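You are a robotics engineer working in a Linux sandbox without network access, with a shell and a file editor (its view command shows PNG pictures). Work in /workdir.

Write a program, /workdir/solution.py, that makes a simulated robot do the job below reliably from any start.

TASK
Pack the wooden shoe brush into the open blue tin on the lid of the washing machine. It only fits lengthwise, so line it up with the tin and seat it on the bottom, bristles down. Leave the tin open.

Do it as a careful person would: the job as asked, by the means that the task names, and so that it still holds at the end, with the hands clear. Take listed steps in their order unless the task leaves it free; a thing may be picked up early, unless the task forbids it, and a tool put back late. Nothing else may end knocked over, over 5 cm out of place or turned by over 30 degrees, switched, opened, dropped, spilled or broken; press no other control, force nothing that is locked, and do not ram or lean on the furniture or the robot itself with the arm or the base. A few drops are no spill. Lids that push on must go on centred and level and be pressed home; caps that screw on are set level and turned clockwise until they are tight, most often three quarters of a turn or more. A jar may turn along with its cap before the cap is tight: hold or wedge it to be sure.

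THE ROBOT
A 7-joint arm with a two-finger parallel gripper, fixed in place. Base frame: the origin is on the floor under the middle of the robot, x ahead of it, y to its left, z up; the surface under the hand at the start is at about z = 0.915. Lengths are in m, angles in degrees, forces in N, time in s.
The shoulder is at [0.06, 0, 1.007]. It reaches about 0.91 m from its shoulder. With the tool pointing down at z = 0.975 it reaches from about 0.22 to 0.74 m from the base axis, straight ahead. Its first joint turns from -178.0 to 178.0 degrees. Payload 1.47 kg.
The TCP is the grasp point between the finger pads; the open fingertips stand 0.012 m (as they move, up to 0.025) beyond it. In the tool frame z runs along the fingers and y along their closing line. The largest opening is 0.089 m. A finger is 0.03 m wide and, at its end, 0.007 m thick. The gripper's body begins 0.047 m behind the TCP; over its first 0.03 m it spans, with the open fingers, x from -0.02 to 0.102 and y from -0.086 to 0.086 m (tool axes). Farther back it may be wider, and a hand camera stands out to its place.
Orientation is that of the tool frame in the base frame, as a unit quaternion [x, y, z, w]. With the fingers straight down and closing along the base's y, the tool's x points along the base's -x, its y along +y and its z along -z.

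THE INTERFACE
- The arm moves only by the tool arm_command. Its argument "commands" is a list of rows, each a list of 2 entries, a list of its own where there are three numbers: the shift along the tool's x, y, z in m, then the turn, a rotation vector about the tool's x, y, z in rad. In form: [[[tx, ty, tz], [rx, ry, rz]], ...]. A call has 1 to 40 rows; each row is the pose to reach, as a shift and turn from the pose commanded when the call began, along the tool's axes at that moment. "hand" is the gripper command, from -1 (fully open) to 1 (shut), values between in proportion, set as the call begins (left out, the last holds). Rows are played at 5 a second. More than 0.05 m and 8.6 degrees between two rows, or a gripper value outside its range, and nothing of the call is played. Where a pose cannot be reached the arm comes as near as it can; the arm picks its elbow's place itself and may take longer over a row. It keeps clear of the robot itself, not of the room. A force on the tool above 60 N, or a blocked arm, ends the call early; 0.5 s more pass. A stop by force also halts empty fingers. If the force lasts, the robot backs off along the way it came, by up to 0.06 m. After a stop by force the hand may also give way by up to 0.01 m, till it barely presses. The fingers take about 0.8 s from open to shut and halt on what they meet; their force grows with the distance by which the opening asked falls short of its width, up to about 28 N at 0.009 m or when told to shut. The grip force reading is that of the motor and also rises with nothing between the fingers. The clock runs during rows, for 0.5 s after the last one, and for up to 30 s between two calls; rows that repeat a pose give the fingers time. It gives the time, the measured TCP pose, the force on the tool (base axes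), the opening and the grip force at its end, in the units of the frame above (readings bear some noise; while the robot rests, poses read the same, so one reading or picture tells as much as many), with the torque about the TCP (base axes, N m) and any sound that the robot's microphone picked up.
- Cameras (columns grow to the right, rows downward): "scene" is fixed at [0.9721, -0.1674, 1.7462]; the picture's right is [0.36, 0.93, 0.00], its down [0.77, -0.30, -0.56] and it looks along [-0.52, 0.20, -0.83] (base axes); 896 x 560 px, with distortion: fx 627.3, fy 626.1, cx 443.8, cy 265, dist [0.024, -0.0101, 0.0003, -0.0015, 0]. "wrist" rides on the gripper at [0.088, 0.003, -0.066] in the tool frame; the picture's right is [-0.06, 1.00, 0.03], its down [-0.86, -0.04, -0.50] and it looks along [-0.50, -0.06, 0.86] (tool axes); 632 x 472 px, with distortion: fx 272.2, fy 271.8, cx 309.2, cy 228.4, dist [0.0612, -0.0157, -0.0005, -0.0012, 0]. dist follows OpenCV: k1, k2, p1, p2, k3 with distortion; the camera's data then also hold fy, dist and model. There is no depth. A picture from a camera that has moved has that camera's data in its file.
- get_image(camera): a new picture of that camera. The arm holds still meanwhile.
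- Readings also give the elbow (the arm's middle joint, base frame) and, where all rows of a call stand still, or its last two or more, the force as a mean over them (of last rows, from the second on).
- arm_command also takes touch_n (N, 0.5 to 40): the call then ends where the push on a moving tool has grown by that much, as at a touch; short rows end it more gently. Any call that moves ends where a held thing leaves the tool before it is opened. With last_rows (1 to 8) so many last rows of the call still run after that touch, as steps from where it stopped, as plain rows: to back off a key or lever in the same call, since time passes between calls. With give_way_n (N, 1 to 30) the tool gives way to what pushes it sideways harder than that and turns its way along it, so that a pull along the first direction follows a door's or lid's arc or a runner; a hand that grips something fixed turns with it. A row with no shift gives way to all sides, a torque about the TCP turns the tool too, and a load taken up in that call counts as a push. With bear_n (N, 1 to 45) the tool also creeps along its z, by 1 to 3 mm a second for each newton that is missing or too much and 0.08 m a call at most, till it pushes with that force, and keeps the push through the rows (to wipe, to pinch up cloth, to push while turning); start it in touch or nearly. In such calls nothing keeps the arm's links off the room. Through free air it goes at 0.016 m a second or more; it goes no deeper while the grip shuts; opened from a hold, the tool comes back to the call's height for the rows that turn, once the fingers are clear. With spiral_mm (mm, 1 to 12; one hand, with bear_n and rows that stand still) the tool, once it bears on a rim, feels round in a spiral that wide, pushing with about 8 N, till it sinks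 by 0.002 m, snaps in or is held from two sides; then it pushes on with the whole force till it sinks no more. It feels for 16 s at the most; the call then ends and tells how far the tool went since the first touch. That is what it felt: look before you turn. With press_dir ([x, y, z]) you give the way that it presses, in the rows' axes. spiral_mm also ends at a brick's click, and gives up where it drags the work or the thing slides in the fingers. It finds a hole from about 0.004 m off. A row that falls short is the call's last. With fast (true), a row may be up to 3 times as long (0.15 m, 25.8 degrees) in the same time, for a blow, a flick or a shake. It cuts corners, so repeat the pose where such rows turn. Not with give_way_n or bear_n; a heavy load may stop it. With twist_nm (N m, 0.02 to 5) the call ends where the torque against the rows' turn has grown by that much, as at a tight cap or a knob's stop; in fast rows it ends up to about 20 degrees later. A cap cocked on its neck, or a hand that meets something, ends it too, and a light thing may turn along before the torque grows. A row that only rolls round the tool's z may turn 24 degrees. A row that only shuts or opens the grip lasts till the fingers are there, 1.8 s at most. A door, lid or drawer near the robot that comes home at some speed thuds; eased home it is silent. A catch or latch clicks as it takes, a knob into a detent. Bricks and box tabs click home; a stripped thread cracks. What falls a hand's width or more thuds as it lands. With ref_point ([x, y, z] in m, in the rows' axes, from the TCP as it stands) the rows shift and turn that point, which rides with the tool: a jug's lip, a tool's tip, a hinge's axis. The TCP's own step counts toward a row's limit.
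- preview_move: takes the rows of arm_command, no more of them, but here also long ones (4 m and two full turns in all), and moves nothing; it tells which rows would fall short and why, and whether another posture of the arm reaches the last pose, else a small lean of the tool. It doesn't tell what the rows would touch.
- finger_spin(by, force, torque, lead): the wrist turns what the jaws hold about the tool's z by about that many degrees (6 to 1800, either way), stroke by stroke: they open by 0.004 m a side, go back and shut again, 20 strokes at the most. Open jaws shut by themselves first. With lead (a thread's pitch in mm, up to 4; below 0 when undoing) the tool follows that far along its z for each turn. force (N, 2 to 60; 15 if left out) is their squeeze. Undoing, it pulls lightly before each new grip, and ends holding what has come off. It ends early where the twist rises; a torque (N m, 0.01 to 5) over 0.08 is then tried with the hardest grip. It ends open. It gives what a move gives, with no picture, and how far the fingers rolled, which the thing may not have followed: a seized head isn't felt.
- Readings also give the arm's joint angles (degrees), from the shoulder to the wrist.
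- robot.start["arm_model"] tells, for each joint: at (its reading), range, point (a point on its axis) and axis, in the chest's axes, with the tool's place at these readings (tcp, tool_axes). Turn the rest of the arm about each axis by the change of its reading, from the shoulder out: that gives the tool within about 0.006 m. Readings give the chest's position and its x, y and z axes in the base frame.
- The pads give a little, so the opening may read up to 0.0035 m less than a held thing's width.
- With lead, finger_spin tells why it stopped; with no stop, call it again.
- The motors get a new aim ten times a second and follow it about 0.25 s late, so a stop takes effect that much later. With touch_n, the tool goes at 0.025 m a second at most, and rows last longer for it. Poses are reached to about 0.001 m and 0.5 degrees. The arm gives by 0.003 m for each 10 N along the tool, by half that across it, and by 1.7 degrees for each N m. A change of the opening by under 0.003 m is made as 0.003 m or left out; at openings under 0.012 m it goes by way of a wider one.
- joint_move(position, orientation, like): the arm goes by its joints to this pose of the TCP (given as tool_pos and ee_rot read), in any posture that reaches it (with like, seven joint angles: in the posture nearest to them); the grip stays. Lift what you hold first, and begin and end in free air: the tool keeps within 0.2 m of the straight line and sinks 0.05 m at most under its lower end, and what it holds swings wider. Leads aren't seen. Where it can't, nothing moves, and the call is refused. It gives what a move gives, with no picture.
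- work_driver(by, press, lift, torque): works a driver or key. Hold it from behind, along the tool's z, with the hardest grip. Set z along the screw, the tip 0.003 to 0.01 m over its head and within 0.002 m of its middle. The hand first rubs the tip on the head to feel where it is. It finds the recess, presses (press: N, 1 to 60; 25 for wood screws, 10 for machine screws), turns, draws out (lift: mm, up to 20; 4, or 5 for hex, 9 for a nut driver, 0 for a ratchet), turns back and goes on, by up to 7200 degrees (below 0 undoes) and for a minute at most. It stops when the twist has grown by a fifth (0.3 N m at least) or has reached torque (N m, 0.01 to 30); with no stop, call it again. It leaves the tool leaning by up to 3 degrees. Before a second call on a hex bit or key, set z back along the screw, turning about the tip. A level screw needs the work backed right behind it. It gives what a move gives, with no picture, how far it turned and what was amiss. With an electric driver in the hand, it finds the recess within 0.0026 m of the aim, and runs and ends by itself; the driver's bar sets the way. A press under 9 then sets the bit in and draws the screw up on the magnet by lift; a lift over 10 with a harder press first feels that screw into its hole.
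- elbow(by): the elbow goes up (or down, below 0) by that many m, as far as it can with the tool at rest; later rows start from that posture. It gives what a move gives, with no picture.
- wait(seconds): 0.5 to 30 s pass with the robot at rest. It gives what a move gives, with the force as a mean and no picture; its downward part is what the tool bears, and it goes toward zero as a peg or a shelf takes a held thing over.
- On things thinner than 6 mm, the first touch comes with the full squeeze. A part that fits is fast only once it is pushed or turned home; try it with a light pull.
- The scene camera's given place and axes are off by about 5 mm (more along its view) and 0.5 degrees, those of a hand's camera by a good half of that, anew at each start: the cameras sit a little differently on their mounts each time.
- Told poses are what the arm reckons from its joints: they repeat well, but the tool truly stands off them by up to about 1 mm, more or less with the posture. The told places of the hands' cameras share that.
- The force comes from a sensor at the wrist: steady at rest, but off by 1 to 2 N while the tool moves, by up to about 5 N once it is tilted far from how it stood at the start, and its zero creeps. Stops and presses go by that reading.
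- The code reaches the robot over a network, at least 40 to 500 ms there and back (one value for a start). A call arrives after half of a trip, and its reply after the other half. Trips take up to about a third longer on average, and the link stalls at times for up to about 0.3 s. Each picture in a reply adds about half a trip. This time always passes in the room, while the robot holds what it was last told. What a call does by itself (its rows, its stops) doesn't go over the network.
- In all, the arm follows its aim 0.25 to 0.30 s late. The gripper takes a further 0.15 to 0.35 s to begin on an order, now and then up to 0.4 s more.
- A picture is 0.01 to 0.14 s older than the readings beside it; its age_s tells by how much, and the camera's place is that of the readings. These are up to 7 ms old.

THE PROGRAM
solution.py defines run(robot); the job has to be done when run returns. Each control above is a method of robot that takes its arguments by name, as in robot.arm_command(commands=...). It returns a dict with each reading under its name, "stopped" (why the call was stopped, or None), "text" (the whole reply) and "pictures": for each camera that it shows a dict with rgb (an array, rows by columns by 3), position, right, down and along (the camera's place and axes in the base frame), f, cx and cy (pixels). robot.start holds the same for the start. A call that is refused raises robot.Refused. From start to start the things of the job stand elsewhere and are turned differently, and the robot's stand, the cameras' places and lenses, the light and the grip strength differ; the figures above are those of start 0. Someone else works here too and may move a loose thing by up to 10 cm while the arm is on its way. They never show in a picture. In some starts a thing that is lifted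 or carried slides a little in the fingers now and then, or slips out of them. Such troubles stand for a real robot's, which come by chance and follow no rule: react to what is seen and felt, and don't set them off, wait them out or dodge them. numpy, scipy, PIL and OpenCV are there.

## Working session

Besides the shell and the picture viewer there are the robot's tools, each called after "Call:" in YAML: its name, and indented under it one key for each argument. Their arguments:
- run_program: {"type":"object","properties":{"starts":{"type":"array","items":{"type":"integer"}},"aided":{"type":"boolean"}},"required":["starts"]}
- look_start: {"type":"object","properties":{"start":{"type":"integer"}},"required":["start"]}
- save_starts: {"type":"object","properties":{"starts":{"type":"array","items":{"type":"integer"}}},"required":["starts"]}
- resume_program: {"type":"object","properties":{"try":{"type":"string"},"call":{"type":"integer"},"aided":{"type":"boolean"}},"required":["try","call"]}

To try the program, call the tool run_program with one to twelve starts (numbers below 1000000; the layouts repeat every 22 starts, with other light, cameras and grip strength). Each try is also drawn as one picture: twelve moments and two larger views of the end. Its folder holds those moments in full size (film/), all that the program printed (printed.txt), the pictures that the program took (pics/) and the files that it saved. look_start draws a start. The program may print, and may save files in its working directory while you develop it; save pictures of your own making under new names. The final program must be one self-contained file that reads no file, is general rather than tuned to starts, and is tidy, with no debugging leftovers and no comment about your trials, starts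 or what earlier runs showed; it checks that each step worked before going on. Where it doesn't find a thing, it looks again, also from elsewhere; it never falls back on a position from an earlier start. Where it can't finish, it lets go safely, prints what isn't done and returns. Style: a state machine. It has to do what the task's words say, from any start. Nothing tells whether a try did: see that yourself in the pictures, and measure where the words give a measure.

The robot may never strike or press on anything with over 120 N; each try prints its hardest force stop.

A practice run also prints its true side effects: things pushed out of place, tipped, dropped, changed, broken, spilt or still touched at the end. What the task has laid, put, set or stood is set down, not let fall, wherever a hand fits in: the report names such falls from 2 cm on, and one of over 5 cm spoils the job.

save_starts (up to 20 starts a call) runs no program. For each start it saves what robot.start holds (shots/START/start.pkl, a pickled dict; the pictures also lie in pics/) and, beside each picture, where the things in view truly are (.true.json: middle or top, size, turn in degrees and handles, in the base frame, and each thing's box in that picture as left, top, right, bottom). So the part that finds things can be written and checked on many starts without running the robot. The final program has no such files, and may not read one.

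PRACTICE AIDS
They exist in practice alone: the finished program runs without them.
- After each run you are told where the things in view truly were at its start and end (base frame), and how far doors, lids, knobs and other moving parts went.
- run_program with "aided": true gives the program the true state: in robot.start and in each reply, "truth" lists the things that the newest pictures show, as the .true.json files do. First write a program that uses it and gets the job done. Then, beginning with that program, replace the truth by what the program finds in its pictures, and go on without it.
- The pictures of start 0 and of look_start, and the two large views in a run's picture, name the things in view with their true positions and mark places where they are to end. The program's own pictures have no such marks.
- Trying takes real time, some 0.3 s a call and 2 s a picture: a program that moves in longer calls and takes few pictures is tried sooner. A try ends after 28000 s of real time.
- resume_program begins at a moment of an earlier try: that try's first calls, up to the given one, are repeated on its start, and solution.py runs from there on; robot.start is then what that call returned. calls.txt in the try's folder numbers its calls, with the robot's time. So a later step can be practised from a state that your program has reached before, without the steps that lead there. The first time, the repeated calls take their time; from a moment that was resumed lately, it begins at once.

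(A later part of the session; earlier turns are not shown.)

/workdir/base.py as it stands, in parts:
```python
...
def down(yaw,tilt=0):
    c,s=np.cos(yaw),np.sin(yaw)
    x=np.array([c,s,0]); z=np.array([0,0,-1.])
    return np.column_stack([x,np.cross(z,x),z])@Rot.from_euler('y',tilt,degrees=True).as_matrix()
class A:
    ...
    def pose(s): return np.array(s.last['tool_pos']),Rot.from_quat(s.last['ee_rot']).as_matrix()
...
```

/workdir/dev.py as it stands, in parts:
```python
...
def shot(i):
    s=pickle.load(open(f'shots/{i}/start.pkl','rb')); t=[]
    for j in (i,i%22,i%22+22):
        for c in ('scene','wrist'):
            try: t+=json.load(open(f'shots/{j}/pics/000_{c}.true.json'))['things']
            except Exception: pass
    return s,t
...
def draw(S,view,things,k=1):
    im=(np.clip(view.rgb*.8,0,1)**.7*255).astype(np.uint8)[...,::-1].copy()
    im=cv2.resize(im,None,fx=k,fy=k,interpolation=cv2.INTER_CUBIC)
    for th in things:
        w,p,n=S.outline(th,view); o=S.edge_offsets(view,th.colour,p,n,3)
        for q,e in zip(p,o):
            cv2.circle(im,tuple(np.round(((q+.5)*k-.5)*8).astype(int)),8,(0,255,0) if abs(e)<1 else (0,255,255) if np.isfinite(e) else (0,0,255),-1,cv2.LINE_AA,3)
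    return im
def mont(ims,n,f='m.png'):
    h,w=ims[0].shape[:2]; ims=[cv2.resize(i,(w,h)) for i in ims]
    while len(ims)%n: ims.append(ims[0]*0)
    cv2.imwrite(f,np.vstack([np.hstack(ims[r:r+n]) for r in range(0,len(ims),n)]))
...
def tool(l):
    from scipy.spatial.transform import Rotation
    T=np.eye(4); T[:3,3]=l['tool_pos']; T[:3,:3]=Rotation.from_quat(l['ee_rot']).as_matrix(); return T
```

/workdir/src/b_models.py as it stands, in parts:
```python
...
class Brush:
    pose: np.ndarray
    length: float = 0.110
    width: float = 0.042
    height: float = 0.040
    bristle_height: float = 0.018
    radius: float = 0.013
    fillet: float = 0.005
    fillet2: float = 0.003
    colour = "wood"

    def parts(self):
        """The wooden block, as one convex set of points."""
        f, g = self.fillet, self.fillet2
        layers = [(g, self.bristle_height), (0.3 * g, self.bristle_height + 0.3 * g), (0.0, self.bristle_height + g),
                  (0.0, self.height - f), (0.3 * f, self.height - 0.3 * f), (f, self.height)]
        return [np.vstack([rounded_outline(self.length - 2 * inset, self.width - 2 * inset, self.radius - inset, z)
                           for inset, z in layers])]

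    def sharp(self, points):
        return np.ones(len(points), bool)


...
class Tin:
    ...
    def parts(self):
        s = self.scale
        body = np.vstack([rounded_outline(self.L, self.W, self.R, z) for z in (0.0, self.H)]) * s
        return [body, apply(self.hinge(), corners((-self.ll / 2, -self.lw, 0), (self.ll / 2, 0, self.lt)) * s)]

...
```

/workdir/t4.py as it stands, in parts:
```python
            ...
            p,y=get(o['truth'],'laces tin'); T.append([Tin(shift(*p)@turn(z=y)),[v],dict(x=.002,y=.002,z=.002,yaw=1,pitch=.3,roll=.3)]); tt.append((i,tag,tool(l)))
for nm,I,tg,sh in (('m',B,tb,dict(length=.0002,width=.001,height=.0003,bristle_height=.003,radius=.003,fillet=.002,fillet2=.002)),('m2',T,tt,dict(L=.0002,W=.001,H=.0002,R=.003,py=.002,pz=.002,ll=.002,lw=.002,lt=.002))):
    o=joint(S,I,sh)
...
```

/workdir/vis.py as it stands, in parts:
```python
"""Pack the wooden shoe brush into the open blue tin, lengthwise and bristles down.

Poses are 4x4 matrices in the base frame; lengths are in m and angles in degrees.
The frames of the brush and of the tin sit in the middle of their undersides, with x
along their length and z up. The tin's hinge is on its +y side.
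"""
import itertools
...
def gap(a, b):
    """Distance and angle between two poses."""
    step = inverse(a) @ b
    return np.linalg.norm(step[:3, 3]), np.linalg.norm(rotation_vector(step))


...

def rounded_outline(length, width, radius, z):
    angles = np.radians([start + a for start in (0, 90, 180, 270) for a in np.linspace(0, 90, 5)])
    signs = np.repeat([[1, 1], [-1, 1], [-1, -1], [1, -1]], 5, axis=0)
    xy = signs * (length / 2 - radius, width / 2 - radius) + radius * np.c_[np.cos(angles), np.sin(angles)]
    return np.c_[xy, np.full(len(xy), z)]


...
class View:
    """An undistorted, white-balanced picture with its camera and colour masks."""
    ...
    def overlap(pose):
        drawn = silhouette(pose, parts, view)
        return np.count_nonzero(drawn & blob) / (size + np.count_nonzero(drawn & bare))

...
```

View /workdir/start0/pics/000_scene.png

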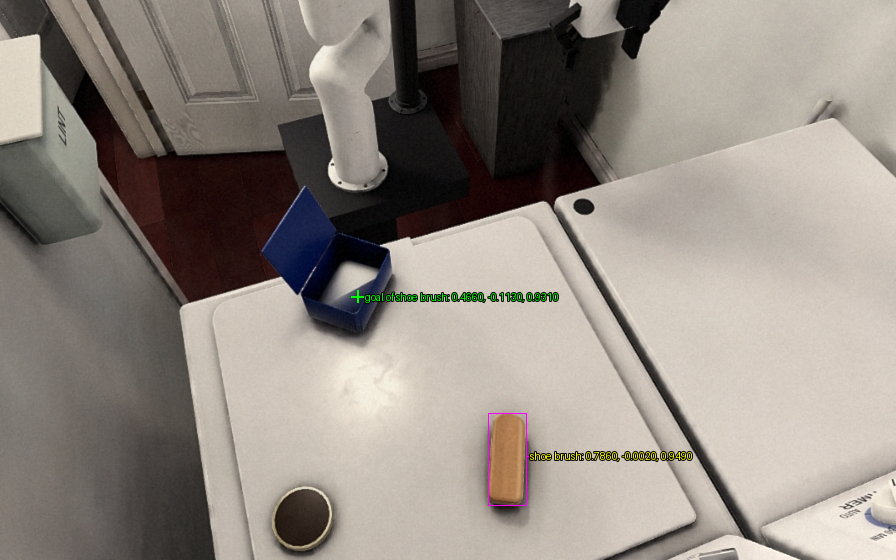

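View /workdir/runs/005_start4/film.png

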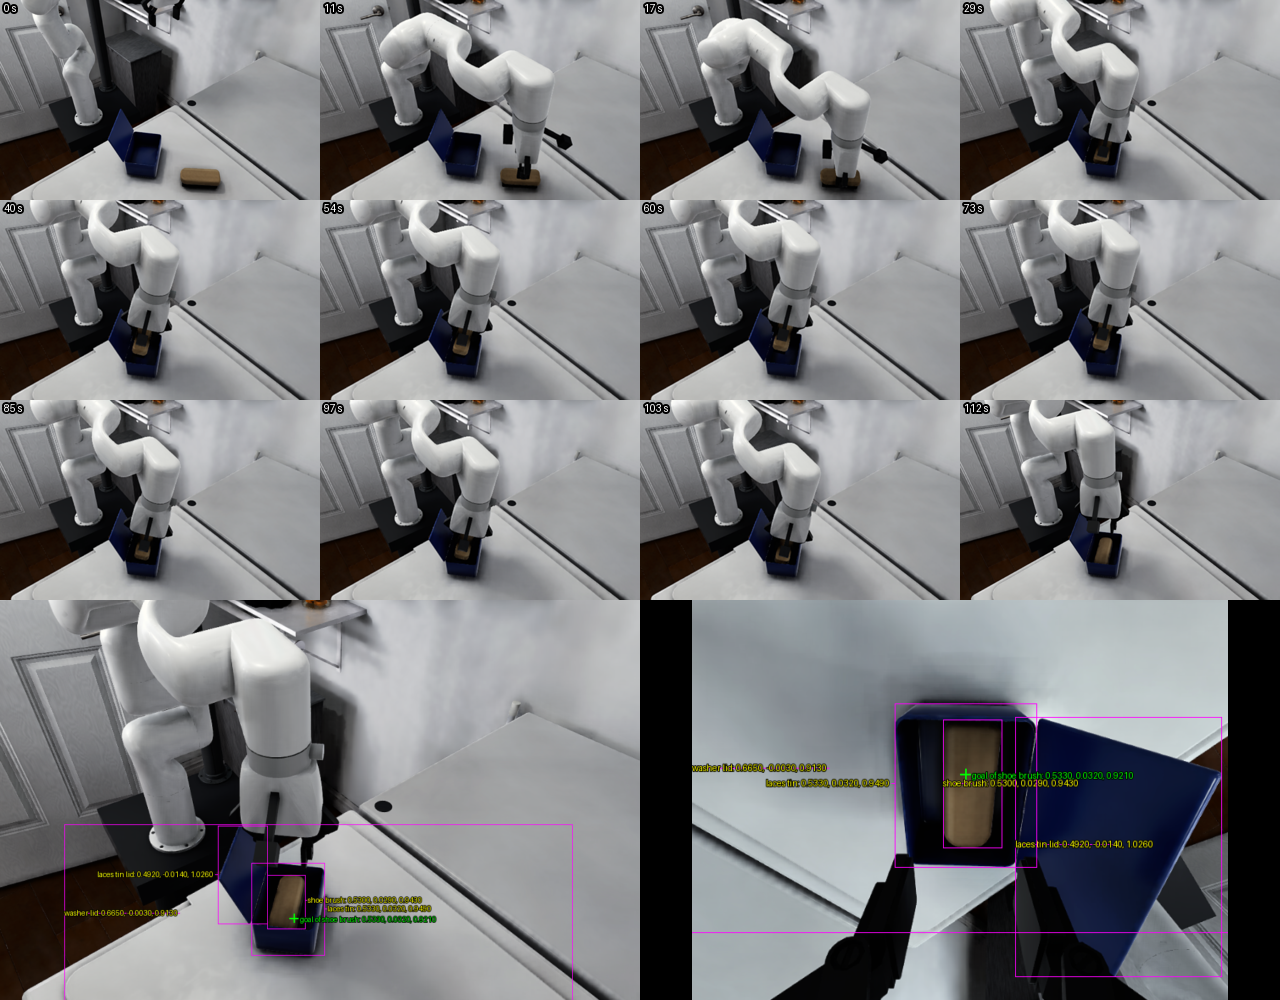

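```bash
cd /workdir && python -c "
import pickle
s=pickle.load(open('shots/0/start.pkl','rb'))
import pprint
pprint.pprint(s['arm_model'],width=200)
print({k:v for k,v in s.items() if k not in ('pictures','arm_model','text')})
"; cat tr.py; python tr.py | head -30; cat shots/0/pics/000_scene.true.json
```

```text
{'at': [43.57, -3.44, 0.63, 85.33, 0.0, 98.12, -135.76],
 'axis': [[0.0, 0.0, 1.0], [-0.6892, 0.7245, 0.0], [-0.0435, -0.0414, 0.9982], [-0.6971, 0.7169, -0.0007], [0.7097, 0.6902, 0.1411], [-0.6971, 0.7169, -0.0006], [0.0004, -0.0005, -1.0]],
 'point': [[0.06, 0.0, 0.0], [0.06, 0.0, 0.0], [0.0473, -0.0121, 0.2925], [0.0848, 0.0244, 0.2956], [0.32, 0.2532, 0.4207], [0.32, 0.2532, 0.4207], [0.3745, 0.3062, 0.3237]],
 'range': [[-175.0, 175.0], [-116.0, 118.0], [-175.0, 175.0], [-3.0, 181.0], [-175.0, 175.0], [-95.0, 178.0], [-175.0, 175.0]],
 'slides': [False, False, False, False, False, False, False],
 'tcp': [0.3746, 0.3061, 0.1739],
 'tool_axes': [[-1.0, 0.0007, -0.0004], [0.0007, 1.0, -0.0005], [0.0004, -0.0005, -1.0]]}
{'stopped': None, 'time': 0.0, 'tool_pos': [0.3748, 0.3061, 1.1809], 'ee_rot': [0.0, 1.0, 0.0, 0.0], 'force': [0.0, 0.0, 0.0], 'moment': [0.0, 0.0, 0.0], 'grip_width': 0.0888, 'gripper_force': 0.1, 'joint angles': [43.6, -3.4, 0.6, 85.3, 0.0, 98.1, -135.8], 'elbow': [0.0851, 0.0242, 1.3031], 'chest position': [-0.0, -0.0, 1.007], 'chest axes': [[1.0, 0.0, 0.0], [0.0, 1.0, 0.0], [0.0, 0.0, 1.0]]}
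import json,sys,glob,numpy as np
for i in sorted(int(p.split('/')[-1]) for p in glob.glob('shots/*')):
    t=[]
    for c in ('scene','wrist'): t+=json.load(open(f'shots/{i}/pics/000_{c}.true.json'))['things']
    b=[x for x in t if x['name']=='shoe brush'][0]
    n=[x for x in t if x['name']=='laces tin']
    c=b['centre']; r=np.hypot(c[0]-.06,c[1]); az=np.degrees(np.arctan2(c[1],c[0]-.06))
    s=''
    if n:
        n=n[0]; p=n.get('top',n.get('centre')); s=f"{p} {n['size']} {n['yaw']} r={np.hypot(p[0]-.06,p[1]):.3f} rel={(n['yaw']-np.degrees(np.arctan2(p[1],p[0]-.06))+180)%360-180:.0f}"
    print(i,c,b['size'],b['yaw'],b['tilt'],f"r={r:.3f} rel={(b['yaw']-az+90)%180-90:.0f} |",s)
0 [0.786, -0.002, 0.949] [0.11, 0.042, 0.04] 153.0 0 r=0.726 rel=-27 | [0.466, -0.113, 0.931] [0.108, 0.078] 138.0 r=0.421 rel=154
1 [0.856, 0.119, 0.956] [0.11, 0.042, 0.04] -144.0 0 r=0.805 rel=27 | [0.547, 0.142, 0.938] [0.108, 0.078] 137.0 r=0.507 rel=121
2 [0.791, 0.026, 0.944] [0.11, 0.042, 0.04] -8.0 0 r=0.731 rel=-10 | 
3 [0.789, 0.117, 0.947] [0.11, 0.042, 0.04] 46.0 0 r=0.738 rel=37 | [0.542, -0.025, 0.929] [0.108, 0.078] -41.0 r=0.483 rel=-38
4 [0.686, 0.12, 0.939] [0.11, 0.042, 0.04] -127.0 0 r=0.637 rel=42 | [0.532, 0.029, 0.921] [0.108, 0.078] 138.0 r=0.473 rel=134
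5 [0.786, 0.175, 0.946] [0.11, 0.042, 0.04] 28.0 0 r=0.747 rel=14 | [0.582, -0.086, 0.928] [0.108, 0.078] 77.0 r=0.529 rel=86
6 [0.723, 0.155, 0.954] [0.11, 0.042, 0.04] -152.0 0 r=0.681 rel=15 | [0.528, 0.054, 0.936] [0.108, 0.078] 92.0 r=0.471 rel=85
7 [0.681, 0.145, 0.951] [0.11, 0.042, 0.04] -131.0 0 r=0.638 rel=36 | [0.506, -0.144, 0.933] [0.108, 0.078] 124.0 r=0.469 rel=142
8 [0.804, -0.022, 0.957] [0.11, 0.042, 0.04] -180.0 0 r=0.744 rel=2 | [0.516, 0.036, 0.939] [0.108, 0.078] -38.0 r=0.457 rel=-43
9 [0.515, -0.053, 0.951] [0.11, 0.042, 0.04] 117.0 0 r=0.458 rel=-56 | [0.572, -0.228, 0.933] [0.108, 0.078] -44.0 r=0.560 rel=-20
10 [0.619, -0.037, 0.946] [0.11, 0.042, 0.04] 133.0 0 r=0.560 rel=-43 | [0.617, -0.235, 0.928] [0.108, 0.078] 106.0 r=0.605 rel=129
11 [0.741, 0.078, 0.944] [0.11, 0.042, 0.04] -141.0 0 r=0.685 rel=32 | [0.485, -0.21, 0.954] [0.12, 0.09, 0.06] -2.0 r=0.474 rel=24
12 [0.698, 0.164, 0.945] [0.11, 0.042, 0.04] -151.0 0 r=0.659 rel=15 | [0.579, -0.084, 0.927] [0.108, 0.078] -45.0 r=0.526 rel=-36
13 [0.896, -0.113, 0.94] [0.11, 0.042, 0.04] -12.0 0 r=0.844 rel=-4 | [0.523, -0.284, 0.922] [0.108, 0.078] -57.0 r=0.543 rel=-25
14 [0.822, 0.012, 0.944] [0.11, 0.042, 0.04] -74.0 0 r=0.762 rel=-75 | [0.672, -0.008, 0.926] [0.108, 0.078] 175.0 r=0.612 rel=176
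15 [0.87, -0.123, 0.95] [0.11, 0.042, 0.04] 41.0 0 r=0.819 rel=50 | [0.515, 0.113, 0.932] [0.108, 0.078] 118.0 r=0.469 rel=104
16 [0.732, 0.06, 0.951] [0.11, 0.042, 0.04] 76.0 0 r=0.675 rel=71 | [0.589, -0.194, 0.933] [0.108, 0.078] 174.0 r=0.563 rel=-166
17 [0.837, 0.054, 0.955] [0.11, 0.042, 0.04] -52.0 0 r=0.779 rel=-56 | [0.517, 0.075, 0.937] [0.108, 0.078] 179.0 r=0.463 rel=170
18 [0.899, 0.036, 0.956] [0.11, 0.042, 0.04] -47.0 0 r=0.840 rel=-49 | [0.603, -0.145, 0.966] [0.12, 0.09, 0.06] 165.0 r=0.562 rel=180
19 [0.698, 0.003, 0.956] [0.11, 0.042, 0.04] -88.0 0 r=0.638 rel=-88 | [0.438, -0.029, 0.938] [0.108, 0.078] 173.0 r=0.379 rel=177
20 [0.733, 0.005, 0.945] [0.11, 0.042, 0.04] 131.0 0 r=0.673 rel=-49 | [0.53, -0.078, 0.927] [0.108, 0.078] 59.0 r=0.476 rel=68
21 [0.77, 0.112, 0.949] [0.11, 0.042, 0.04] -45.0 0 r=0.719 rel=-54 | [0.517, 0.112, 0.931] [0.108, 0.078] 64.0 r=0.471 rel=50
22 [0.786, -0.002, 0.949] [0.11, 0.042, 0.04] 153.0 0 r=0.726 rel=-27 | [0.466, -0.114, 0.931] [0.108, 0.078] 138.0 r=0.422 rel=154
23 [0.856, 0.119, 0.956] [0.11, 0.042, 0.04] -144.0 0 r=0.805 rel=27 | [0.547, 0.142, 0.938] [0.108, 0.078] 137.0 r=0.507 rel=121
24 [0.791, 0.026, 0.944] [0.11, 0.042, 0.04] -8.0 0 r=0.731 rel=-10 | [0.63, -0.105, 0.926] [0.108, 0.078] 176.0 r=0.580 rel=-174
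25 [0.789, 0.117, 0.947] [0.11, 0.042, 0.04] 46.0 0 r=0.738 rel=37 | [0.542, -0.025, 0.929] [0.108, 0.078] -41.0 r=0.483 rel=-38
26 [0.686, 0.12, 0.939] [0.11, 0.042, 0.04] -127.0 0 r=0.637 rel=42 | [0.532, 0.029, 0.921] [0.108, 0.078] 138.0 r=0.473 rel=134
27 [0.786, 0.175, 0.946] [0.11, 0.042, 0.04] 28.0 0 r=0.747 rel=14 | [0.582, -0.086, 0.928] [0.108, 0.078] 77.0 r=0.529 rel=86
28 [0.723, 0.155, 0.954] [0.11, 0.042, 0.04] -152.0 0 r=0.681 rel=15 | [0.528, 0.054, 0.936] [0.108, 0.078] 92.0 r=0.471 rel=85
29 [0.681, 0.145, 0.951] [0.11, 0.042, 0.04] -131.0 0 r=0.638 rel=36 | 
{"time_s": 0.0, "things": [{"name": "shoe brush", "centre": [0.786, -0.002, 0.949], "size": [0.11, 0.042, 0.04], "yaw": 153.0, "tilt": 0, "foot_top_z": [0.929, 0.969], "box": [488, 413, 526, 505]}, {"name": "laces tin", "top": [0.466, -0.113, 0.931], "size": [0.108, 0.078], "yaw": 138.0}]}
```

```bash
cd /workdir && python - <<'E'
import re
p='src/a_geometry.py'; s=open(p).read()
s=s[:s.index('def rounded_outline')]+'''def rounded_outline(length, width, front_radius, back_radius, z):
    angles = np.radians([start + a for start in (0, 90, 180, 270) for a in np.linspace(0, 90, 5)])
    signs = np.repeat([[1, 1], [-1, 1], [-1, -1], [1, -1]], 5, axis=0)
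    radii = np.where(signs[:, :1] > 0, front_radius, back_radius)
    xy = signs * (np.array([length, width]) / 2 - radii) + radii * np.c_[np.cos(angles), np.sin(angles)]
    return np.c_[xy, np.full(len(xy), z)]
'''
open(p,'w').write(s)
p='src/b_models.py'; s=open(p).read()
s=s.replace("radius: float = 0.013","front_radius: float = 0.017\n    back_radius: float = 0.011").replace("self.radius - inset, z","self.front_radius - inset, self.back_radius - inset, z")
s=s.replace("self.R, z","self.R, self.R, z").replace("bristle_height: float = 0.018","bristle_height: float = 0.02")
open(p,'w').write(s)
s=open('t4.py').read().replace("radius=.003,","front_radius=.003,back_radius=.003,")
open('t4.py','w').write(s)
E
head -3 src/b_models.py; cat src/a_geometry.py src/b_models.py src/c_vision.py > vis.py; time python t4.py
```

```text
# ---------------------------------------------------------------- shapes of the things

{'length': 0.10989, 'width': 0.04168, 'height': 0.0401, 'bristle_height': 0.01864, 'front_radius': 0.01669, 'back_radius': 0.01037, 'fillet': 0.00527, 'fillet2': 0.0024} [0.2 0.1 0.3 1.7 0.2 0.2 0.4 1.7]
10 b0 [-0.5  0.4  0.1] [-0.  -0.   0.5] 0.88 ; 10 b1 [-0.6  0.7  0.3] [ 0.  -0.1  0.2] 0.95 ; 10 b2 [-0.2  0.7 -0.1] [ 0.  -0.3  0.3] 0.93 ; 10 held [ 0.1  0.4 -0.6] [-0.  -0.1  0.2] 0.76 ; 4 b0 [-3.1  0.   0.6] [-0.   0.   0.5] 0.88 ; 4 b1 [-1.8  0.  -0.4] [0.  0.  0.1] 0.91 ; 4 b2 [-1.9  0.  -0.5] [-0.  -0.1  0.3] 0.8 ; 4 held [-1.4 -0.4 -1.7] [-0.  -0.2 -0.2] 0.81 ; 9 b0 [-2.4 -0.3  0.1] [0.  0.1 0.3] 0.99 ; 9 b1 [-1.1 -0.2 -0.9] [0.  0.1 0.5] 0.88 ; 9 b2 [-0.8  0.1 -0.6] [-0.   0.3  0.3] 0.89 ; 9 held [-0.5 -0.3 -0.8] [-0.  -0.7  0.3] 0.77 ; 19 b0 [-0.4 -0.5 -0.2] [-0.   0.  -0.5] 0.97 ; 19 b1 [-0.4  3.2  3.9] [-0.   0.  -0.2] 0.75 ; 19 b2 [-0.   0.6 -0.5] [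 0.  -0.1 -0.8] 0.53 ; 19 b1 [-0.3  0.7 -0.4] [ 0.  -0.1 -0.6] 0.77 ; 19 b2 [-0.3  0.4 -1. ] [ 0.  -0.1 -0.6] 0.82 ; 19 held [-0.3  1.  -0.4] [ 0.  -0.1 -0.5] 0.64 ; 7 b0 [ 0.2 -0.1 -0.4] [-0.  -0.   0.1] 0.97 ; 7 b1 [-0.5  0.1 -0.5] [-0.  0.  0.] 0.99 ; 
{'L': 0.11981, 'W': 0.08929, 'H': 0.05991, 'R': 0.00815, 'py': 0.04448, 'pz': 0.06414, 'll': 0.12044, 'lw': 0.09387, 'lt': 0.00345} [0.2 0.3 0.2 0.4 0.2 0.5 0.3 0.5 0.2]
10 tin0 [-0.6 -0.2  1.8] [-0.   0.   0.8] 0.85 ; 10 tin1 [-0.5 -0.1  1.5] [0.  0.1 0.7] 0.85 ; 10 tin3 [-0.9  0.3  1.9] [-0.2 -0.1  0.9] 0.83 ; 10 hover0 [-1.  -0.1  1.6] [-0.1 -0.   0.7] 0.68 ; 10 hover1 [-0.6 -0.2  0.5] [0.  0.1 0.5] 0.51 ; 4 tin0 [-1.1  0.8  0.1] [ 0.2 -0.2 -0.6] 0.8 ; 4 hover0 [-1.6  1.1 -0.6] [ 0.2 -0.3 -0.4] 0.59 ; 4 hover1 [-0.9  0.6 -0.4] [-0.  -0.3 -0.3] 0.58 ; 9 tin0 [-1.4  0.4  0.9] [-0.1  0.2  0.5] 0.89 ; 9 hover0 [-1.5  0.4  1.1] [-0.   0.2  0.4] 0.72 ; 9 hover1 [-0.5  0.4 -0.3] [-0.1  0.2  0.3] 0.51 ; 19 tin0 [-0.5  0.6 -0.9] [ 0.  -0.2  0.3] 0.78 ; 19 hover0 [ 0.5  0.6 -0. ] [-0.1 -0.  -0.2] 0.82 ; 19 hover1 [-0.1  0.8 -0.3] [-0.1 -0.   0.3] 0.81 ; 7 tin0 [ 1.3 -0.1 -0.1] [ 0.1 -0.1  0.2] 0.87 ; 7 tin1 [ 1.1  0.3 -0.6] [ 0.1 -0.1  0.3] 0.97 ; 7 tin3 [ 0.6 -0.7 -0.4] [-0.   0.2  0.3] 0.87 ; 7 hover0 [1.7 0.1 0.5] [0.1 0.  0.3] 0.98 ; 7 hover1 [ 1.2  0.2 -0.7] [ 0.1 -0.2  0.2] 0.8 ; 6 tin0 [ 0.6 -1.2  0.9] [-0.2  0.2 -0.2] 0.87 ; 
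real	0m19.601s
user	0m19.304s
sys	0m0.394s
```

View /workdir/m.png

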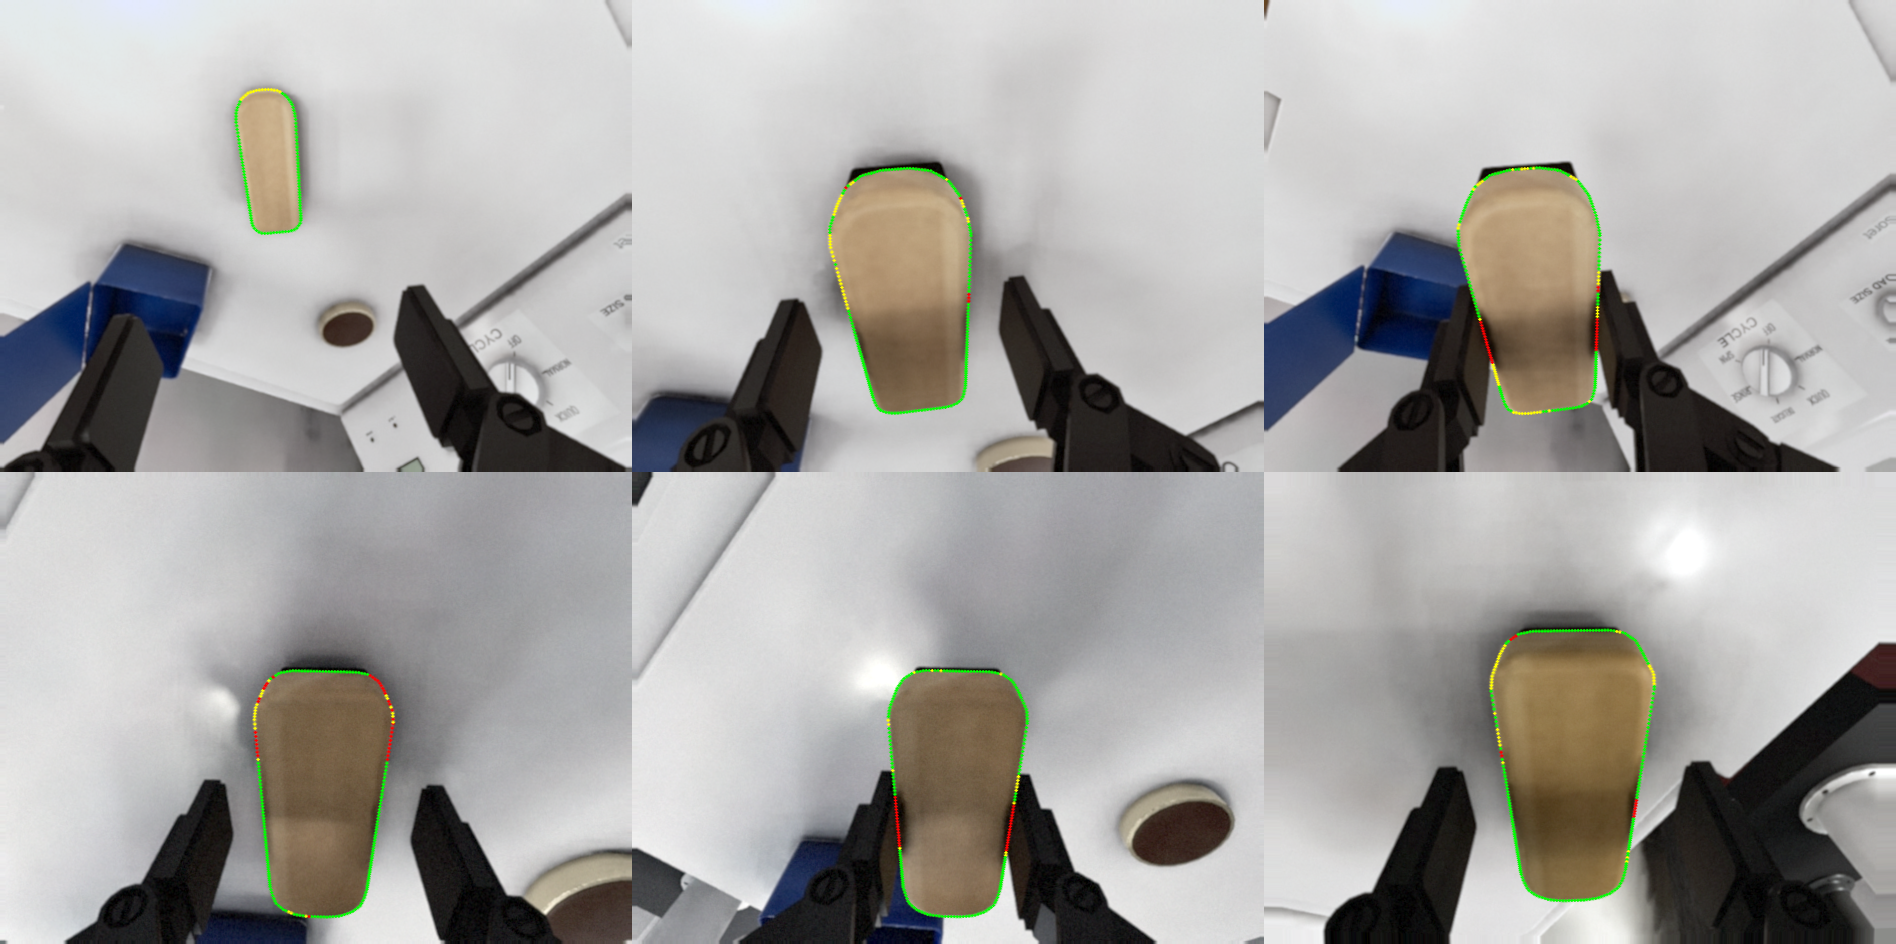

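```bash
cd /workdir && mkdir -p old && cp -r src old/src1 && cp vis.py old/vis1.py && cat > src/a_geometry.py <<'E'
"""Pack the wooden shoe brush into the open blue tin, lengthwise and bristles down.

Poses are 4x4 matrices in the base frame; lengths are in m and angles in degrees.
The frames of the brush and of the tin sit in the middle of their undersides, with x
along their length and z up. The tin's hinge is on its +y side.
"""
import itertools
from collections import Counter
from dataclasses import dataclass, replace

import cv2
import numpy as np
from scipy import ndimage
from scipy.optimize import least_squares
from scipy.spatial.transform import Rotation


class Trouble(Exception):
    """A step could not be done."""


class Slipped(Trouble):
    """The brush has left the fingers."""


# ---------------------------------------------------------------- geometry

UP = np.array([0.0, 0.0, 1.0])
FINGERS_DOWN = np.diag([1.0, -1.0, -1.0, 1.0])


def shift(x=0.0, y=0.0, z=0.0):
    """A translation; arrays of amounts give a stack of them."""
    vectors = np.stack(np.broadcast_arrays(x, y, z), axis=-1)
    poses = np.tile(np.eye(4), vectors.shape[:-1] + (1, 1))
    poses[..., :3, 3] = vectors
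    return poses


def turn(x=0.0, y=0.0, z=0.0):
    """A rotation by its rotation vector; arrays of amounts give a stack of them."""
    vectors = np.stack(np.broadcast_arrays(x, y, z), axis=-1)
    poses = np.tile(np.eye(4), vectors.shape[:-1] + (1, 1))
    poses[..., :3, :3] = Rotation.from_rotvec(np.radians(vectors)).as_matrix()
    return poses


def inverse(pose):
    return np.linalg.inv(pose)


def apply(pose, points):
    return points @ pose[:3, :3].T + pose[:3, 3]


def norm(vectors):
    return np.linalg.norm(vectors, axis=-1)


def dot(a, b):
    return (a * b).sum(axis=-1)


def unit(vectors):
    vectors = vectors + 1e-15
    return vectors / norm(vectors)[..., None]


def angle_between(a, b):
    return np.degrees(np.arccos(np.clip(dot(a, b), -1, 1)))


def heading(vector):
    return np.degrees(np.arctan2(vector[1], vector[0]))


def rotation_vector(pose):
    return Rotation.from_matrix(pose[:3, :3]).as_rotvec(degrees=True)


def gap(a, b):
    """Distance and angle between two poses."""
    step = inverse(a) @ b
    return norm(step[:3, 3]), norm(rotation_vector(step))


def near(a, b, distance, angle):
    return bool(np.all(np.less(gap(a, b), (distance, angle))))


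def combinations(*choices):
    return np.array(list(itertools.product(*choices)), float)


def corners(low, high):
    return combinations(*zip(low, high))


def frames(origins, x_axes, y_axes):
    poses = shift(*origins.T)
    poses[:, :3, :3] = np.stack([x_axes, y_axes, np.cross(x_axes, y_axes)], axis=-1)
    return poses


def tool_coordinates(tool):
    """A tool pose as its position, its lean (a level rotation vector) and its spin about the fingers."""
    lean = unit(np.cross(-UP, tool[:3, 2])) * angle_between(-UP, tool[:3, 2])
    return np.r_[tool[:3, 3], lean[:2], heading((turn(*-lean) @ tool)[:3, 0])]


def line(tools, step, angle_step):
    """Evenly spaced tool poses through the given ones, without the first. The wrist never winds up."""
    stops = [tool_coordinates(tool) for tool in tools]
    rows = []
    for a, b in zip(stops, stops[1:]):
        change = b - a
        count = int(max(norm(change[:3]) / step, norm(change[3:]) / angle_step)) + 1
        rows.append(np.linspace(a, b, count + 1)[1:])
    x, y, z, lean_x, lean_y, spin = np.vstack(rows).T
    return shift(x, y, z) @ turn(lean_x, lean_y) @ turn(z=spin) @ FINGERS_DOWN


def box(low, high):
    """A box as a matrix that holds its half edges and its middle."""
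    return shift(*np.add(low, high) / 2) @ np.diag([*np.subtract(high, low) / 2, 1.0])


def extent(boxes, direction):
    """How far the boxes reach in a direction."""
    return boxes[..., :3, 3] @ direction + np.abs(direction @ boxes[..., :3, :3]).sum(axis=-1)


def separation(a, b, enough=0.03):
    """The gaps between boxes, by their separating axes; below 0 where they overlap."""
    a, b = np.broadcast_arrays(a, b)
    edges = np.concatenate([a[..., :3, :3], b[..., :3, :3]], axis=-1)
    between = a[..., :3, 3] - b[..., :3, 3]
    gaps = (np.abs(between) - np.abs(edges).sum(axis=-1)).max(axis=-1)
    close = gaps < enough
    edges, (first, second) = edges[close], np.triu_indices(6, 1)
    axes = unit(np.cross(edges[..., first], edges[..., second], axisa=1, axisb=1))
    gaps[close] = (np.abs(dot(axes, between[close][:, None])) - np.abs(axes @ edges).sum(axis=-1)).max(axis=-1)
    return np.minimum(gaps, enough)


def rounded_outline(length, width, front_radius, back_radius, z):
    angles = np.radians([start + a for start in (0, 90, 180, 270) for a in np.linspace(0, 90, 5)])
    signs = np.repeat([[1, 1], [-1, 1], [-1, -1], [1, -1]], 5, axis=0)
    radii = np.where(signs[:, :1] > 0, front_radius, back_radius)
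    xy = signs * (np.array([length, width]) / 2 - radii) + radii * np.c_[np.cos(angles), np.sin(angles)]
    return np.c_[xy, np.full(len(xy), z)]

E
cat > src/b_models.py <<'E'

# ---------------------------------------------------------------- shapes of the things

@dataclass(frozen=True)
class Brush:
    pose: np.ndarray
    scale: float = 1.0
    taper: float = 0.0  # one end is rounder than the other
    colour = "wood"

    def parts(self):
        """The wooden block, as one convex set of points."""
        layers = [(0.0024, 0.0186), (0.0007, 0.0193), (0.0, 0.021), (0.0, 0.0347), (0.0016, 0.0384), (0.0053, 0.04)]
        block = [rounded_outline(0.11 - 2 * inset, 0.0417 - 2 * inset,
                                 0.0135 + self.taper - inset, 0.0135 - self.taper - inset, z) for inset, z in layers]
        return [np.vstack(block) * self.scale]

    def sharp(self, points):
        return np.ones(len(points), bool)

    def boxes(self):
        """The block and the bristles."""
        spans = np.array([[(-0.055, -0.021, 0.019), (0.055, 0.021, 0.04)], [(-0.048, -0.017, 0), (0.048, 0.017, 0.019)]])
        return self.pose @ np.array([box(*span) for span in spans * self.scale])


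@dataclass(frozen=True)
class Tin:
    pose: np.ndarray
    scale: float = 1.0
    lid_angle: float = 110.0
    colour = "blue"
    floor = 0.004
    rim = 0.06

    def hinge(self):
        return shift(0, 0.0445 * self.scale, 0.0641 * self.scale) @ turn(x=-self.lid_angle)

    def lid_span(self):
        return np.array([(-0.0602, -0.0939, 0), (0.0602, 0, 0.0035)]) * self.scale

    def parts(self):
        body = np.vstack([rounded_outline(0.1198, 0.0893, 0.008, 0.008, z) for z in (0.0, self.rim)])
        return [body * self.scale, apply(self.hinge(), corners(*self.lid_span()))]

    def sharp(self, points):
        """The glossy walls mirror the surface near their foot, where the outline fades."""
        return points[:, 2] > 0.035

    def boxes(self):
        """The four walls and the lid."""
        spans = np.array([[(0.057, -0.045, 0), (0.06, 0.045, self.rim)], [(-0.06, 0.042, 0), (0.06, 0.045, self.rim)]])
        walls = [turn(z=side) @ box(*span) for span in spans * self.scale for side in (0, 180)]
        return self.pose @ np.array(walls + [self.hinge() @ box(*self.lid_span())])

    def surrounds(self, pose):
        """Whether a pose lies in the tin or above it."""
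        x, y = (inverse(self.pose) @ pose)[:2, 3] / self.scale
        return abs(x) < 0.06 and abs(y) < 0.045


@dataclass(frozen=True)
class Fingertips:
    pose: np.ndarray
    opening: float
    colour = "dark"

    def parts(self):
        half = self.opening / 2
        plate = np.vstack([corners((-0.0135, half - 0.0005, -0.02), (0.0135, half + 0.002, 0.0096)),
                           corners((-0.0153, half + 0.002, -0.02), (0.0153, half + 0.0071, 0.0098))])
        return [plate, plate * (1, -1, 1)]

    def sharp(self, points):
        """Only the ends and the far edges of the plates stand free of the linkage."""
        return (points[:, 2] > 0.002) | ((points[:, 0] < -0.01) & (points[:, 2] > -0.018))

E
grep -E "^dx" runs/005_start4/printed.txt | cut -c1-260; grep -E "^(seat|open|out|end)" runs/005_start4/printed.txt | cut -c1-260
python - <<'E'
import pickle,numpy as np
for i in range(0,32,4):
    s=pickle.load(open(f'/workdir/shots/{i}/start.pkl','rb')); print(s['tool_pos'],s['chest position'],s['arm_model']['point'][0],s['joint angles'])
E
```

```text
dx 0 tcp-tin [ 0.2 -3.6 77.8] brush-tin 0.8 foot 0.027 138.0 12 tin moved [0. 0.] 138.0 0 [-0.1, 0.3, -0.9] [-0.04, -0.02, 0.0] 0.0421 False
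dx 0.001 tcp-tin [ 0.7 -3.4 78. ] brush-tin 1.5 foot 0.027 138.0 12 tin moved [0. 0.] 138.0 0 [-0.6, 0.3, -0.9] [-0.05, -0.07, 0.02] 0.0421 False
dx -0.001 tcp-tin [-0.4 -4.1 78. ] brush-tin 0.1 foot 0.027 138.0 12 tin moved [0. 0.] 138.0 0 [-0.2, 0.3, -0.9] [-0.06, -0.02, 0.0] 0.0421 False
dx 0.002 tcp-tin [ 0.8 -4.4 89.2] brush-tin 1.5 foot 0.039 138.0 11 tin moved [ 1.4 -0.1] 138.0 0 [-0.1, 0.0, -0.4] [0.01, -0.01, -0.01] 0.0421 True
dx -0.002 tcp-tin [-2.1 -3.8 78.9] brush-tin -1.3 foot 0.028 138.0 11 tin moved [0. 0.] 138.0 0 [0.3, 0.3, -0.8] [-0.06, 0.04, 0.0] 0.0421 False
dx 0.003 tcp-tin [ 3.5 -3.9 90.6] brush-tin 4.3 foot 0.04 138.0 11 tin moved [0. 0.] 138.0 0 [0.0, 0.2, 0.0] [-0.03, 0.03, 0.0] 0.0421 True
dx -0.003 tcp-tin [-3.  -3.6 77.9] brush-tin -2.0 foot 0.027 138.0 12 tin moved [0. 0.] 138.0 0 [-0.2, 0.2, -0.9] [-0.04, -0.03, 0.01] 0.0421 False
dx 0.005 tcp-tin [ 5.  -4.1 91.2] brush-tin 5.7 foot 0.041 138.0 12 tin moved [0. 0.] 138.0 0 [0.2, -0.2, 0.1] [-0.04, 0.03, 0.02] 0.0421 True
dx -0.005 tcp-tin [-5.6 -4.  91.8] brush-tin -4.9 foot 0.041 138.0 12 tin moved [0. 0.] 138.0 0 [-0.6, -0.2, 0.1] [-0.01, -0.04, -0.01] 0.0421 True
dx 0.007 tcp-tin [ 6.4 -4.  91.2] brush-tin 7.1 foot 0.04 138.0 11 tin moved [0. 0.] 138.0 0 [0.5, -0.2, 0.0] [-0.03, 0.07, 0.01] 0.0421 True
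seat tcp-tin [-0.7 -2.  53.4] brush-tin 0.1 foot 0.003 138.0 11 tin moved [0. 0.] 138.0 0 [-0.1, -0.1, 0.6] [-0.04, -0.03, -0.02] 0.0421 True
open tcp-tin [-0.5 -0.5 53.3] brush-tin 0.2 foot 0.004 138.0 0 tin moved [-0.1 -1.4] 138.0 0 [-0.2, -0.3, 0.1] [0.01, -0.01, -0.01] 0.0472 False
out tcp-tin [ 0.3 -8.2 92.6] brush-tin 0.2 foot 0.004 138.0 0 tin moved [-0.1 -1.4] 138.0 0 [-0.3, 0.1, -0.3] [-0.01, -0.02, 0.0] 0.0472 False
end tcp-tin [ -0.4   1.5 159.9] brush-tin 0.2 foot 0.004 138.0 0 tin moved [-0.1 -1.4] 138.0 0 [0.0, 0.3, 0.1] [-0.06, 0.0, -0.01] 0.0472 False
[0.3748, 0.3061, 1.1809] [-0.0, -0.0, 1.007] [0.06, 0.0, 0.0] [43.6, -3.4, 0.6, 85.3, 0.0, 98.1, -135.8]
[0.2771, 0.2766, 1.2301] [-0.0, -0.0, 1.007] [0.06, 0.0, 0.0] [51.5, -15.9, 0.3, 89.0, 0.1, 106.9, -128.1]
[0.3198, 0.0123, 1.1776] [-0.0, -0.0002, 1.007] [0.06, 0.0, 0.0] [62.1, -47.3, -28.3, 112.3, -21.6, 110.1, -145.7]
[0.3017, 0.3514, 1.1796] [0.0002, 0.0, 1.0068] [0.06, 0.0, 0.0] [54.7, -6.1, 0.8, 88.5, 0.0, 97.6, -124.5]
[0.2873, 0.1418, 1.1827] [0.0001, 0.0, 1.0069] [0.06, 0.0, 0.0] [55.5, -36.4, -13.1, 111.8, -8.0, 103.8, -137.0]
[0.3421, -0.2673, 1.2013] [0.0001, -0.0, 1.0069] [0.06, 0.0, 0.0] [-27.9, -12.0, -12.7, 90.3, -2.6, 101.4, 139.0]
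[0.3575, 0.2864, 1.1568] [0.0001, -0.0003, 1.0071] [0.06, 0.0, 0.0] [43.0, -10.0, 0.8, 96.4, 0.1, 93.8, -136.2]
[0.3034, 0.1012, 1.2532] [-0.0002, -0.0001, 1.007] [0.06, 0.0, 0.0] [72.0, -34.2, -24.5, 93.5, -15.1, 117.4, -135.6]
```

```bash
cd /workdir && cat src/a_geometry.py src/b_models.py src/c_vision.py > vis.py && cat > t6.py <<'E'
import vis as S
from vis import *
from dev import *
ims=[]
for i in (0,14,13,15,17,18,1,21,8):
    s,t=shot(i); v=View(s['pictures']['scene'])
    g=np.log(cv2.GaussianBlur(v.rgb.mean(2),(0,0),1.2)+.02)
    rough=np.abs(g-cv2.GaussianBlur(g,(0,0),3))
    plain=v.masks['bare']&(rough<.02)
    im=draw(S,v,[]); im[~plain]=im[~plain]*.4+np.array([0,0,150])
    ims.append(cv2.resize(im,None,fx=.66,fy=.66,interpolation=cv2.INTER_AREA))
mont(ims,3)
E
python t6.py
```

```text
(no output)
```

View /workdir/m.png

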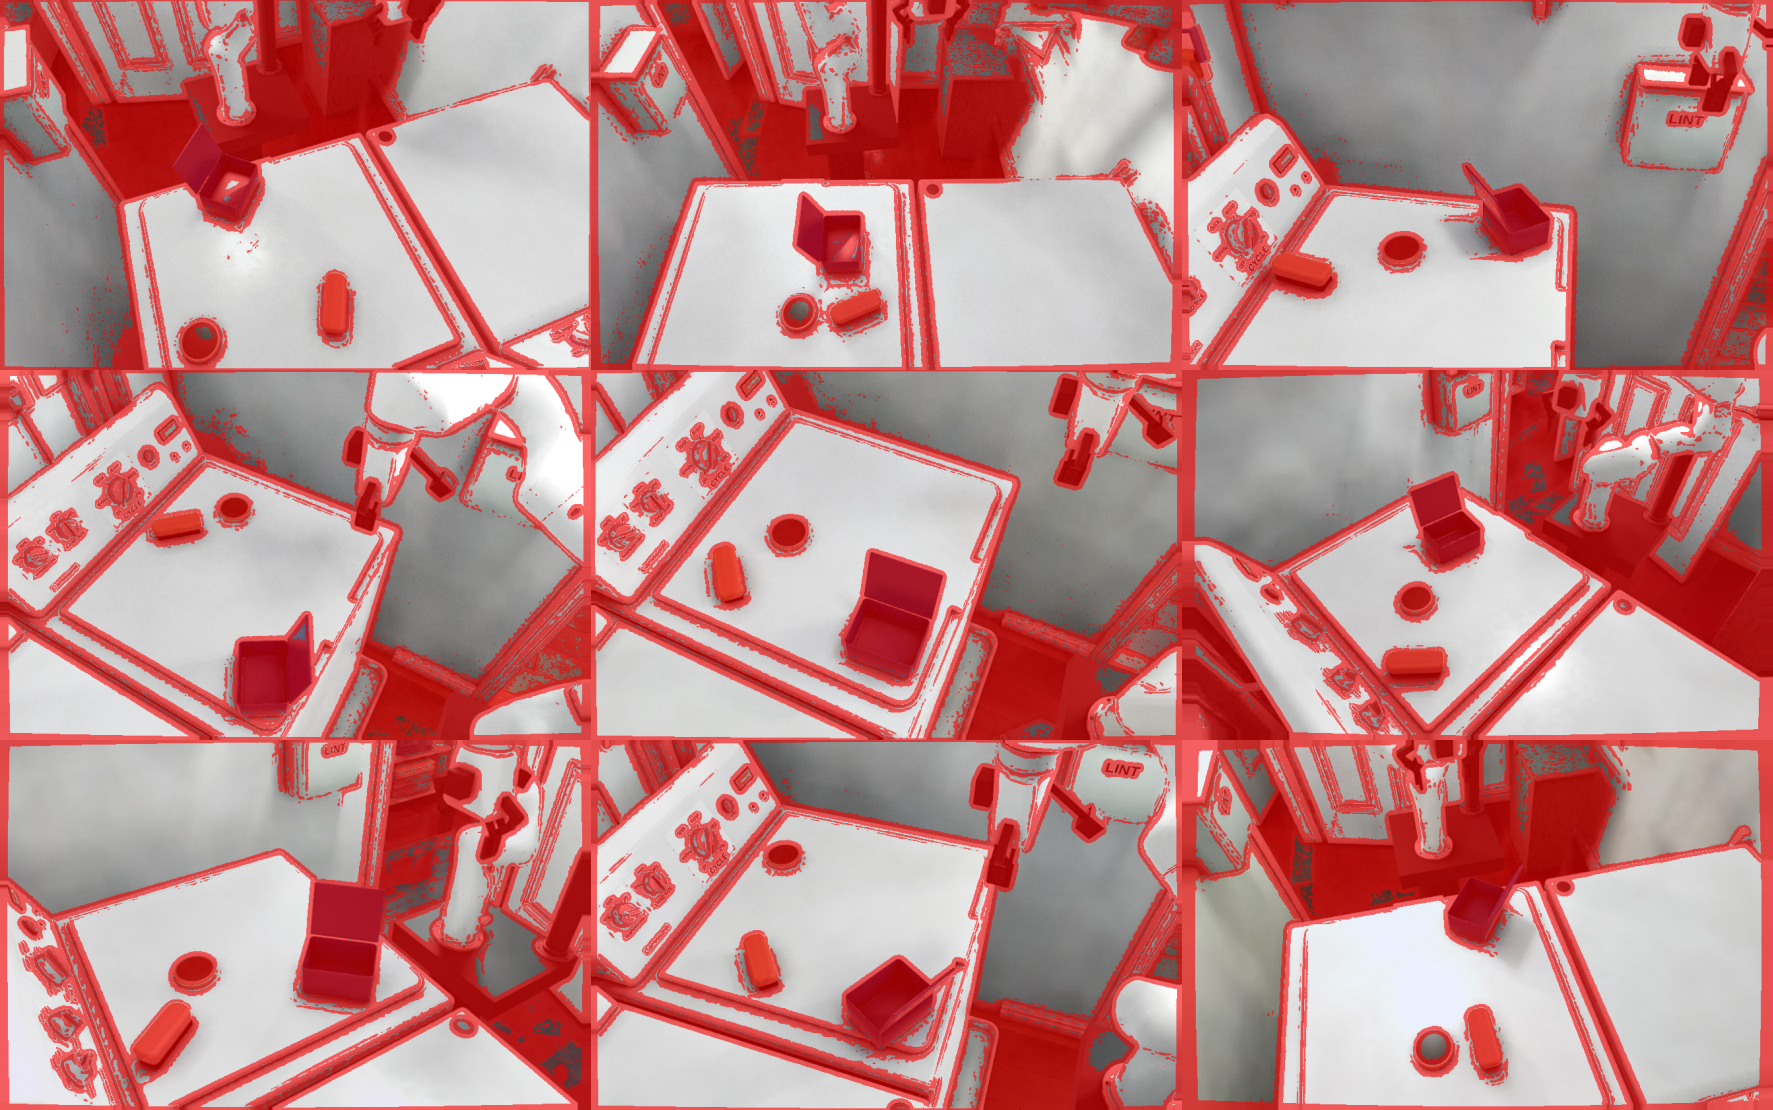

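```bash
cd /workdir && ls src && wc -l src/* && grep -n "^def \|^class " src/c_vision.py
```

```text
a_geometry.py
b_models.py
c_vision.py
  152 src/a_geometry.py
   77 src/b_models.py
  198 src/c_vision.py
  427 total
4:class View:
40:def sample(image, pixels):
45:def adjusted(thing, changes):
53:def outline(thing, view):
82:def edge_offsets(view, colour, pixels, normals, reach):
105:def refine(thing, views, spread, reaches=(14, 9, 5, 3, 3)):
138:def silhouette(pose, parts, view):
147:def centroid(half_size_mask):
152:def blobs(view, colour, z):
166:def match_blob(guesses, view, blob):
```

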